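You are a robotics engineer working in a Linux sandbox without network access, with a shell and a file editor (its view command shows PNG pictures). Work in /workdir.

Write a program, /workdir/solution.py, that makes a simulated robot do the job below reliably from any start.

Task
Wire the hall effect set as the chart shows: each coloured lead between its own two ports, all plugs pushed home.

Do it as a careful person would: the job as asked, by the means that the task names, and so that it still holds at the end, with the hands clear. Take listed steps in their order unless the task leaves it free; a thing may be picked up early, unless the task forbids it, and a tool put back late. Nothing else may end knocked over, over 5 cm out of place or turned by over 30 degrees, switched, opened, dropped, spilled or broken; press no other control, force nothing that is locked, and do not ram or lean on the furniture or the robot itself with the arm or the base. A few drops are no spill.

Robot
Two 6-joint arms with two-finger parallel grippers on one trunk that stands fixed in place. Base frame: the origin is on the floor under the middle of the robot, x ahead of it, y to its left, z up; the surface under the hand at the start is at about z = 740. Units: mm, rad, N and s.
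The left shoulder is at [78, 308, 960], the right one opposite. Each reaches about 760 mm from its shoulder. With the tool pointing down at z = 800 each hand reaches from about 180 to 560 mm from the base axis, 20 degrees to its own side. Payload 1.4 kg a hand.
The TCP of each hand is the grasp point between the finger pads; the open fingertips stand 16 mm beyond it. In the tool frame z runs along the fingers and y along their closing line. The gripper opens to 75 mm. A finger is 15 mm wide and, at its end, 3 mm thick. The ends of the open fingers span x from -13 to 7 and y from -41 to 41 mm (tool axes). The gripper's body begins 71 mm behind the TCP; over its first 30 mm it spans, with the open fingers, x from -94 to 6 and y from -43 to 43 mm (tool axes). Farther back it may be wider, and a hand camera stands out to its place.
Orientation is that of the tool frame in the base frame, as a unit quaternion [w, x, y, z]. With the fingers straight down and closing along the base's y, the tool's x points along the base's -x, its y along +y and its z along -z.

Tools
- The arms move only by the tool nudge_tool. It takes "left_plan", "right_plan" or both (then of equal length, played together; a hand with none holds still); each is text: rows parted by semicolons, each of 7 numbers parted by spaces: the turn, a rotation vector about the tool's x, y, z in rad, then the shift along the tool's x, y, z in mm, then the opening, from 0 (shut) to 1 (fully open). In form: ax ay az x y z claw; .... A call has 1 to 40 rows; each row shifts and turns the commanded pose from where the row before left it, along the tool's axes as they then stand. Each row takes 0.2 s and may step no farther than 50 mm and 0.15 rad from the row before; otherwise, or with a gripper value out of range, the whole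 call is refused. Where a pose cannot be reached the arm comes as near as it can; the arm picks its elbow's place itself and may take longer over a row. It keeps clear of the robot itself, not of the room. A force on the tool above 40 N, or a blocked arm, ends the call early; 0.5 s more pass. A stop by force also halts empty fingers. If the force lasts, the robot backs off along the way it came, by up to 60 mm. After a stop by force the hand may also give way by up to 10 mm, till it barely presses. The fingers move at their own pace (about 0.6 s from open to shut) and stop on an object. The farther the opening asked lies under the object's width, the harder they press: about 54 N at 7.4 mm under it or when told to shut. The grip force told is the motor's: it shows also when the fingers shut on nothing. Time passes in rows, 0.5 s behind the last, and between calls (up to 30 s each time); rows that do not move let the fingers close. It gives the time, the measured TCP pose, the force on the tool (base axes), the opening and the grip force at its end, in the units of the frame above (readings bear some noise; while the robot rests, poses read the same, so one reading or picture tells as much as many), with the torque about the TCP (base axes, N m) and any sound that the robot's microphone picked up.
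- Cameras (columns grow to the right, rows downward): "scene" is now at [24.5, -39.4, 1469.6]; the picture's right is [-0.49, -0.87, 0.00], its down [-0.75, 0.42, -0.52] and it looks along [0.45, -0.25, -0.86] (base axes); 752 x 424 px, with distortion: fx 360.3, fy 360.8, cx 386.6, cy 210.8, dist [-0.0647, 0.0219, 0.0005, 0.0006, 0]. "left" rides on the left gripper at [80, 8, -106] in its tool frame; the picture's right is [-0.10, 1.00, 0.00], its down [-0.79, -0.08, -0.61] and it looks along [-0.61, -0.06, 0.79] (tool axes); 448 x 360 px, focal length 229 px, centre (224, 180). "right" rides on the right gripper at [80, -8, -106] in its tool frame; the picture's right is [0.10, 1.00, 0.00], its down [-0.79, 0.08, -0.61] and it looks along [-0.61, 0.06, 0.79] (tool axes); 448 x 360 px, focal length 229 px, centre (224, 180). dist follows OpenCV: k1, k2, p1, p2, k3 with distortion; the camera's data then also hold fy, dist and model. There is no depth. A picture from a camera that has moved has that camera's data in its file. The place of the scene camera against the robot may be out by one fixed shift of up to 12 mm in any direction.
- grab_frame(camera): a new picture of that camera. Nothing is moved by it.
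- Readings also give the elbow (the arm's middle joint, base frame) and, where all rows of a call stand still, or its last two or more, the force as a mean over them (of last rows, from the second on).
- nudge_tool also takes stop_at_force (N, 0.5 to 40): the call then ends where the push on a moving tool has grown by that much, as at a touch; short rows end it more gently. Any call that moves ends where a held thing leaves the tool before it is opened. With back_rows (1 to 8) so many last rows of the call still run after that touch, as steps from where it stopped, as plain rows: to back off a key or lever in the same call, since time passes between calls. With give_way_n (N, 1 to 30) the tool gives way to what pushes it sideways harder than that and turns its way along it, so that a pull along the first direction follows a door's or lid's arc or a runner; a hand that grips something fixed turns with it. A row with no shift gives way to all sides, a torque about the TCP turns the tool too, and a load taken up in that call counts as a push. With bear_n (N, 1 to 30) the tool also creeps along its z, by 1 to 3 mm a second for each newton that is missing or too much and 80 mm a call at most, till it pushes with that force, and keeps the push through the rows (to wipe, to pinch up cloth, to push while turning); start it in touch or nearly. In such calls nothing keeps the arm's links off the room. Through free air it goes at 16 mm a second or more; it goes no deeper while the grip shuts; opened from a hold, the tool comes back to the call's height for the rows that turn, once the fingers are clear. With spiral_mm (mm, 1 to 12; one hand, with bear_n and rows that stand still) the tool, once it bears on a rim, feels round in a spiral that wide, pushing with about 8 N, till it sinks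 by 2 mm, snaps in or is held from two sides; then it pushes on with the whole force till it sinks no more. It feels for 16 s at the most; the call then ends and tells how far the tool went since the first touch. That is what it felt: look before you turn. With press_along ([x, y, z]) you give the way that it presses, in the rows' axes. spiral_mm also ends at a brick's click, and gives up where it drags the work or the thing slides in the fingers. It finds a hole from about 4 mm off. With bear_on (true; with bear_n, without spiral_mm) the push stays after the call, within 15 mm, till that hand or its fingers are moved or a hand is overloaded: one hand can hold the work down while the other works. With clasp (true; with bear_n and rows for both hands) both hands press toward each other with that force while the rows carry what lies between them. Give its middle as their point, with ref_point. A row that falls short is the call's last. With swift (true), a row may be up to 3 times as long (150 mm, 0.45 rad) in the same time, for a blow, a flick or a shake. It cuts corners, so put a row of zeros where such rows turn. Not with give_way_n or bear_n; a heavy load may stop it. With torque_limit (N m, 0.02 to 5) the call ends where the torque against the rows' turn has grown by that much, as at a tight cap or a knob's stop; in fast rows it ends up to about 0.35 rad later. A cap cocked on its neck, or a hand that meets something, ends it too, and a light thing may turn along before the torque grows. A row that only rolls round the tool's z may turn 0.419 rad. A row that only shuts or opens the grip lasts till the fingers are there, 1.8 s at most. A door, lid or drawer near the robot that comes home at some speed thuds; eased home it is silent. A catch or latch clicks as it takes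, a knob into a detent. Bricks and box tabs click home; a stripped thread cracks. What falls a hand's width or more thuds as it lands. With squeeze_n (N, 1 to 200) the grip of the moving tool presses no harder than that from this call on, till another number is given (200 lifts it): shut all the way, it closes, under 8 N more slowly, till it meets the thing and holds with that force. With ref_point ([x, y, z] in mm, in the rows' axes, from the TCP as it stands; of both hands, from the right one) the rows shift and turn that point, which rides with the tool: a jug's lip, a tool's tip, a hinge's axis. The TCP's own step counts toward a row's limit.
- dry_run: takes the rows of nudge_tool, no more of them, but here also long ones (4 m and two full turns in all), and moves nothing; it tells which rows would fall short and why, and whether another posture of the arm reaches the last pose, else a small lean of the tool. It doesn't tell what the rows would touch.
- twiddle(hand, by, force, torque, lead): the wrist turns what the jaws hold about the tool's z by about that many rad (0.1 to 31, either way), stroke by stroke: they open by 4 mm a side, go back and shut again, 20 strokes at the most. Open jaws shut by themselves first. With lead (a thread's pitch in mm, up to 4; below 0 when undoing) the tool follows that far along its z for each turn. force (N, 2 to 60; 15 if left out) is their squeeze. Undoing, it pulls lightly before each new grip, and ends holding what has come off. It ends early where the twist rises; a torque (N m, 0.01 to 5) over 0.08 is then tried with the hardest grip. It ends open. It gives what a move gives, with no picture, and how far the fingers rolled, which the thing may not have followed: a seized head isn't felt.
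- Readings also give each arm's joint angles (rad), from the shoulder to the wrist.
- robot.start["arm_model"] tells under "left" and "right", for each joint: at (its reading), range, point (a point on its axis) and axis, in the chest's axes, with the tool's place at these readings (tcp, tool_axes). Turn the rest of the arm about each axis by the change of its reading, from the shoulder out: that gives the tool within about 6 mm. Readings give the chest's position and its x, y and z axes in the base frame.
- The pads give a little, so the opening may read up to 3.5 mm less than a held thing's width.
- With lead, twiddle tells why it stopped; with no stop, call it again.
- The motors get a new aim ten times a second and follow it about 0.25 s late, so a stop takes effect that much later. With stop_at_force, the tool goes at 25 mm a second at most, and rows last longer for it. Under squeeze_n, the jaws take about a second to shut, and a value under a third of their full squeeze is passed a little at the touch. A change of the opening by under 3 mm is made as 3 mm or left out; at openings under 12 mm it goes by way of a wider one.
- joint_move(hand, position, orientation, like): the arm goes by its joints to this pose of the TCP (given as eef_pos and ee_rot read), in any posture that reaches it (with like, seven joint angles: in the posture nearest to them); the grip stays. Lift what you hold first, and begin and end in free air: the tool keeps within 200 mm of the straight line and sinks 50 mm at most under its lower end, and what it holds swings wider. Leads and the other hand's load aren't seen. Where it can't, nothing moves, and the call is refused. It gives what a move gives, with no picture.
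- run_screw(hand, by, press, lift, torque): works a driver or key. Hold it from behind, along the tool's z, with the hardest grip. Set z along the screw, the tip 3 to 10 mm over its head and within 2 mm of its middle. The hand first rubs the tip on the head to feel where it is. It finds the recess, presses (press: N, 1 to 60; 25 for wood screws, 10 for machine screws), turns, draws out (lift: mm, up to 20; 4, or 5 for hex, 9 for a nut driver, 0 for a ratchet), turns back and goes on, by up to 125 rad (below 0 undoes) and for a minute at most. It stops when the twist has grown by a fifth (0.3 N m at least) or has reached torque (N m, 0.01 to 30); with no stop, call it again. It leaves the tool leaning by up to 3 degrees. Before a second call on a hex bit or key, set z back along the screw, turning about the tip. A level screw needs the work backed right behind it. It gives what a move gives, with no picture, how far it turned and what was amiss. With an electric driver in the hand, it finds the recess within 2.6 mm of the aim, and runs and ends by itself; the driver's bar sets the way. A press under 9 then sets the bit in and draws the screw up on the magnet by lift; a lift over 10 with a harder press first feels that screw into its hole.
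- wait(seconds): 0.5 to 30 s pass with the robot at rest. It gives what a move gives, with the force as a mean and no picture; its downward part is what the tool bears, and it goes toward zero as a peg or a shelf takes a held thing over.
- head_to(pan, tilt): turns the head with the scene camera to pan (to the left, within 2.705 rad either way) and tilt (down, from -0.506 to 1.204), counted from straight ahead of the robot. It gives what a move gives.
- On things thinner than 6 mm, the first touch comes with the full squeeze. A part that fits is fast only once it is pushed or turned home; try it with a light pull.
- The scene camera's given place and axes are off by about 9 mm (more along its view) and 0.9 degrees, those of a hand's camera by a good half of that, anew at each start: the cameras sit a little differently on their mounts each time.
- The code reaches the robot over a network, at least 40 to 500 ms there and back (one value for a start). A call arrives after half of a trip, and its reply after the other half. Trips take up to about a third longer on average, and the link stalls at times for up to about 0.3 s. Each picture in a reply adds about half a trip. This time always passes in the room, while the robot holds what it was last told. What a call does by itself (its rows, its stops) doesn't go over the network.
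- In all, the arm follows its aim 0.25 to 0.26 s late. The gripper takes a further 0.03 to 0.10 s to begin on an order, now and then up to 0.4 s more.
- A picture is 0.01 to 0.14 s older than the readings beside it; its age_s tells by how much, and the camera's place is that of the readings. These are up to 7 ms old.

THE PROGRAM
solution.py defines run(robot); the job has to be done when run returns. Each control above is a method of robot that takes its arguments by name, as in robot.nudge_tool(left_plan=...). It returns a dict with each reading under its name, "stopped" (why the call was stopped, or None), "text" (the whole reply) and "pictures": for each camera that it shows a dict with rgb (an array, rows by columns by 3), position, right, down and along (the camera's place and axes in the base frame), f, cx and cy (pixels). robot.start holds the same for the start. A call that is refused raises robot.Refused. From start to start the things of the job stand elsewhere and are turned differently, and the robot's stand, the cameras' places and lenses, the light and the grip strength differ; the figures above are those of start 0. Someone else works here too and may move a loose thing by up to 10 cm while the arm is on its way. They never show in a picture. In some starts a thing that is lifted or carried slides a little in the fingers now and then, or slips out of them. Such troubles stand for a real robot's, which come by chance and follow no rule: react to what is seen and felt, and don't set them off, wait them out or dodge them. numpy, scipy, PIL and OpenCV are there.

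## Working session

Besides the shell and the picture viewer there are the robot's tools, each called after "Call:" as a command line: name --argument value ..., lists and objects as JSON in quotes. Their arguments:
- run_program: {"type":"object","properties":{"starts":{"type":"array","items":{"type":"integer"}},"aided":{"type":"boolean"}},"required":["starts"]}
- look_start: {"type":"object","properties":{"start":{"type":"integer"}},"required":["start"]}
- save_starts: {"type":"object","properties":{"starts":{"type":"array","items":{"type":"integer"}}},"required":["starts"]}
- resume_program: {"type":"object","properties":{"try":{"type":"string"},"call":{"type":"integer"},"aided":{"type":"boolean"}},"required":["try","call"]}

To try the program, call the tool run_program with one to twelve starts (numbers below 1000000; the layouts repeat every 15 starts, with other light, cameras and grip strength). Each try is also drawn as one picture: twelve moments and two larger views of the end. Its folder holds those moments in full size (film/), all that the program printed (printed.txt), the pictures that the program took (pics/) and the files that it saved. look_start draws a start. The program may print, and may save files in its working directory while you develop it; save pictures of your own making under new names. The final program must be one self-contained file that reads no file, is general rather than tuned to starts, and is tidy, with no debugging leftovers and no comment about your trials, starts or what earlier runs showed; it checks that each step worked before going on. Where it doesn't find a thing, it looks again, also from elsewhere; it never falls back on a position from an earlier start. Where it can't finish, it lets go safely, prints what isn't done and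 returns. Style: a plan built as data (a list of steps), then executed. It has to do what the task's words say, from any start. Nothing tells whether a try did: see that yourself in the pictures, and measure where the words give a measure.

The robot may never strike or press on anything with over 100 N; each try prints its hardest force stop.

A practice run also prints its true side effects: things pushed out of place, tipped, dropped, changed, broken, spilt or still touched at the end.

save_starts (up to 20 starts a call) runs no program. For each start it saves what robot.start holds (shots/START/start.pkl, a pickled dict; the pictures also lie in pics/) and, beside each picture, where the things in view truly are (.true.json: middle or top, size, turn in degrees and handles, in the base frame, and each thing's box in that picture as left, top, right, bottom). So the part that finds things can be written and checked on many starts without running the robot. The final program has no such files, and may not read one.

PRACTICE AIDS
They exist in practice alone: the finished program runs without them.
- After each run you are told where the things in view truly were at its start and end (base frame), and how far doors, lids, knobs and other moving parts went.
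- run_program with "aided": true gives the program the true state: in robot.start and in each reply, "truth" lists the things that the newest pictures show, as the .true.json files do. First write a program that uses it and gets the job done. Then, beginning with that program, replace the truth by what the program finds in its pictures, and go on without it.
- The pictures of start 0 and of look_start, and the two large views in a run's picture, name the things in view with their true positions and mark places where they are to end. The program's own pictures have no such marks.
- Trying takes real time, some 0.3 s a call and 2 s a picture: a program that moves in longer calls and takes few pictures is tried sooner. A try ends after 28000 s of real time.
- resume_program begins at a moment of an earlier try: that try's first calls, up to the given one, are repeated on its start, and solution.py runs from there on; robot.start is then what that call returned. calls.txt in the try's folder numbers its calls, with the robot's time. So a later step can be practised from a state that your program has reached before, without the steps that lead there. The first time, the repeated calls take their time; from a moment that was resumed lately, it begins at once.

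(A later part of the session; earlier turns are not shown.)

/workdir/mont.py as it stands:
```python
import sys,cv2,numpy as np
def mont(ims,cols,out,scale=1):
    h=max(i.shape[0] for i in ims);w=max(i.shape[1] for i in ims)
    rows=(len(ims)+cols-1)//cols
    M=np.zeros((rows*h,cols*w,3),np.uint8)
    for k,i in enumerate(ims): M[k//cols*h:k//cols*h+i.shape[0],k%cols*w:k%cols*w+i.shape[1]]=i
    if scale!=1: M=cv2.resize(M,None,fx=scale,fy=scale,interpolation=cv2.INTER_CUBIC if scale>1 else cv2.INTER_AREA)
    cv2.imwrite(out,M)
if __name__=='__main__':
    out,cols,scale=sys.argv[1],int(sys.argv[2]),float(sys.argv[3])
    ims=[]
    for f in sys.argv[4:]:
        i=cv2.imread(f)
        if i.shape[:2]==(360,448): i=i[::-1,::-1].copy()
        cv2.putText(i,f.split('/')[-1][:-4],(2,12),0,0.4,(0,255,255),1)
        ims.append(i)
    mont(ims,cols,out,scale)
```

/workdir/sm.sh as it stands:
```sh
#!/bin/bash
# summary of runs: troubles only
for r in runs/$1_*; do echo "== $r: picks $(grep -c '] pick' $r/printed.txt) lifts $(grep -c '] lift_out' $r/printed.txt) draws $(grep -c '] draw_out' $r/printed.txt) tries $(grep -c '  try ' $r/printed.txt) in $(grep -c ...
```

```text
                                                                                          
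                                                                                          
                                                                                          
                                                                                          
FILLED 12 time 785 calls 418

start 38: the program ran to its end; ended at 1053 s after 547 calls; force stops 0; side effects: none; picture: runs/022_start38/film.png
truly, at the start (base frame, mm): blue lead middle [336.0, 244.0, 744.0]; blue plug middle [427.0, 331.0, 745.0], turned -65.0 degrees; blue plug middle [455.0, 248.0, 746.0], turned -64.0 degrees; red lead middle [386.0, 180.0, 743.0]; red plug middle [508.0, 211.0, 745.0], turned -94.0 degrees; red plug middle [492.0, 128.0, 745.0], turned -95.0 degrees; white lead middle [354.0, 108.0, 743.0]; white plug middle [471.0, 74.0, 745.0], turned -125.0 degrees; white plug middle [422.0, 6.0, 745.0], turned -126.0 degrees; black lead middle [379.0, -113.0, 743.0]; black plug middle [492.0, -65.0, 745.0], turned -87.0 degrees; black plug middle [496.0, -150.0, 745.0], turned -87.0 degrees; yellow lead middle [261.0, -199.0, 743.0]; yellow plug middle [372.0, -146.0, 746.0], turned -86.0 degrees; yellow plug middle [378.0, -235.0, 745.0], turned -86.0 degrees; green lead middle [319.0, -302.0, 743.0]
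truly, at the end (base frame, mm): blue lead middle [513.0, -230.0, 762.0]; blue plug middle [543.0, -128.0, 776.0], turned -90.0 degrees; blue plug middle [541.0, -305.0, 776.0], turned -90.0 degrees; red lead middle [437.0, 98.0, 755.0]; red plug middle [543.0, 185.0, 776.0], turned -90.0 degrees; red plug middle [543.0, 7.0, 776.0], turned -90.0 degrees; white lead middle [437.0, -264.0, 759.0]; white plug middle [543.0, -350.0, 776.0], turned 90.0 degrees; white plug middle [543.0, -173.0, 776.0], turned -90.0 degrees; black lead middle [463.0, 29.0, 768.0]; black plug middle [543.0, -82.0, 776.0], turned -90.0 degrees; black plug middle [543.0, 140.0, 776.0], turned -90.0 degrees; yellow lead middle [445.0, -141.0, 759.0]; yellow plug middle [543.0, -38.0, 776.0], turned -89.0 degrees; yellow plug middle [543.0, -260.0, 776.0], turned -90.0 degrees; green lead middle [441.0, 159.0, 761.0]
            
                                                                                          
                                                                                          
                                                                                          
                                                                                          
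                                                                                          
                                                                                          
                                                                                          
                                                                                          
                                                                                          
                                                                                          
                                                                                          
                                                                                          
                                                                                          
                                                                                          
                                                                                          
                                                                                          
                                                                                          
                                                                                          
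                                                                                          
                                                                                          
                                                                                          
                                                                                          
                                                                                          
                                                                                          
                                                                                          
                                                                                          
                                                                                          
FILLED 12 time 1052 calls 547

start 39: the program ran to its end; ended at 636 s after 388 calls; force stops 0; side effects: none; picture: runs/022_start39/film.png
truly, at the start (base frame, mm): blue lead middle [322.0, 158.0, 743.0]; blue plug middle [443.0, 170.0, 745.0], turned -105.0 degrees; blue plug middle [422.0, 88.0, 745.0], turned -105.0 degrees; red lead middle [327.0, 26.0, 743.0]; red plug middle [445.0, 35.0, 745.0], turned -106.0 degrees; red plug middle [427.0, -51.0, 745.0], turned -108.0 degrees; white lead middle [374.0, -60.0, 743.0]; white plug middle [483.0, -8.0, 745.0], turned -90.0 degrees; white plug middle [492.0, -93.0, 745.0], turned -86.0 degrees; black lead middle [307.0, -151.0, 743.0]; black plug middle [428.0, -139.0, 745.0], turned -105.0 degrees; black plug middle [406.0, -222.0, 745.0], turned -105.0 degrees; yellow lead middle [259.0, -248.0, 743.0]; yellow plug middle [362.0, -181.0, 746.0], turned -77.0 degrees; yellow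 plug middle [380.0, -264.0, 745.0], turned -77.0 degrees; green lead middle [308.0, -372.0, 743.0]
truly, at the end (base frame, mm): blue lead middle [437.0, -273.0, 758.0]; blue plug middle [543.0, -355.0, 776.0], turned 90.0 degrees; blue plug middle [543.0, -178.0, 776.0], turned -90.0 degrees; red lead middle [458.0, 51.0, 757.0]; red plug middle [543.0, -43.0, 776.0], turned -90.0 degrees; red plug middle [543.0, 135.0, 776.0], turned -89.0 degrees; white lead middle [460.0, -295.0, 763.0]; white plug middle [542.0, -400.0, 776.0], turned -90.0 degrees; white plug middle [543.0, -223.0, 776.0], turned -90.0 degrees; black lead middle [455.0, -18.0, 771.0]; black plug middle [543.0, -132.0, 776.0], turned -90.0 degrees; black plug middle [543.0, 89.0, 776.0], turned -89.0 degrees; yellow lead middle [444.0, -194.0, 767.0]; yellow plug middle [543.0, -310.0, 776.0], turned -90.0 degrees; yellow plug middle [543.0, -88.0, 776.0], turned 90.0 degrees; green lead middle [437.0, 92.0, 756.0]
             
                                                                                          
                                                                                          
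                                                                                          
                                                                                          
                                                                                          
                                                                                          
                                                                                          
                                                                                          
                                                                                          
                                                                                          
                                                                                          
                                                                                          
                                                                                          
                                                                                          
                                                                                          
                                                                                          
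                                                                                          
                                                                                          
                                                                                          
                                                                                          
                                                                                          
                                                                                          
                                                                                          
                                                                                          
                                                                                          
                                                                                          
                                                                                          
FILLED 12 time 636 calls 388
```

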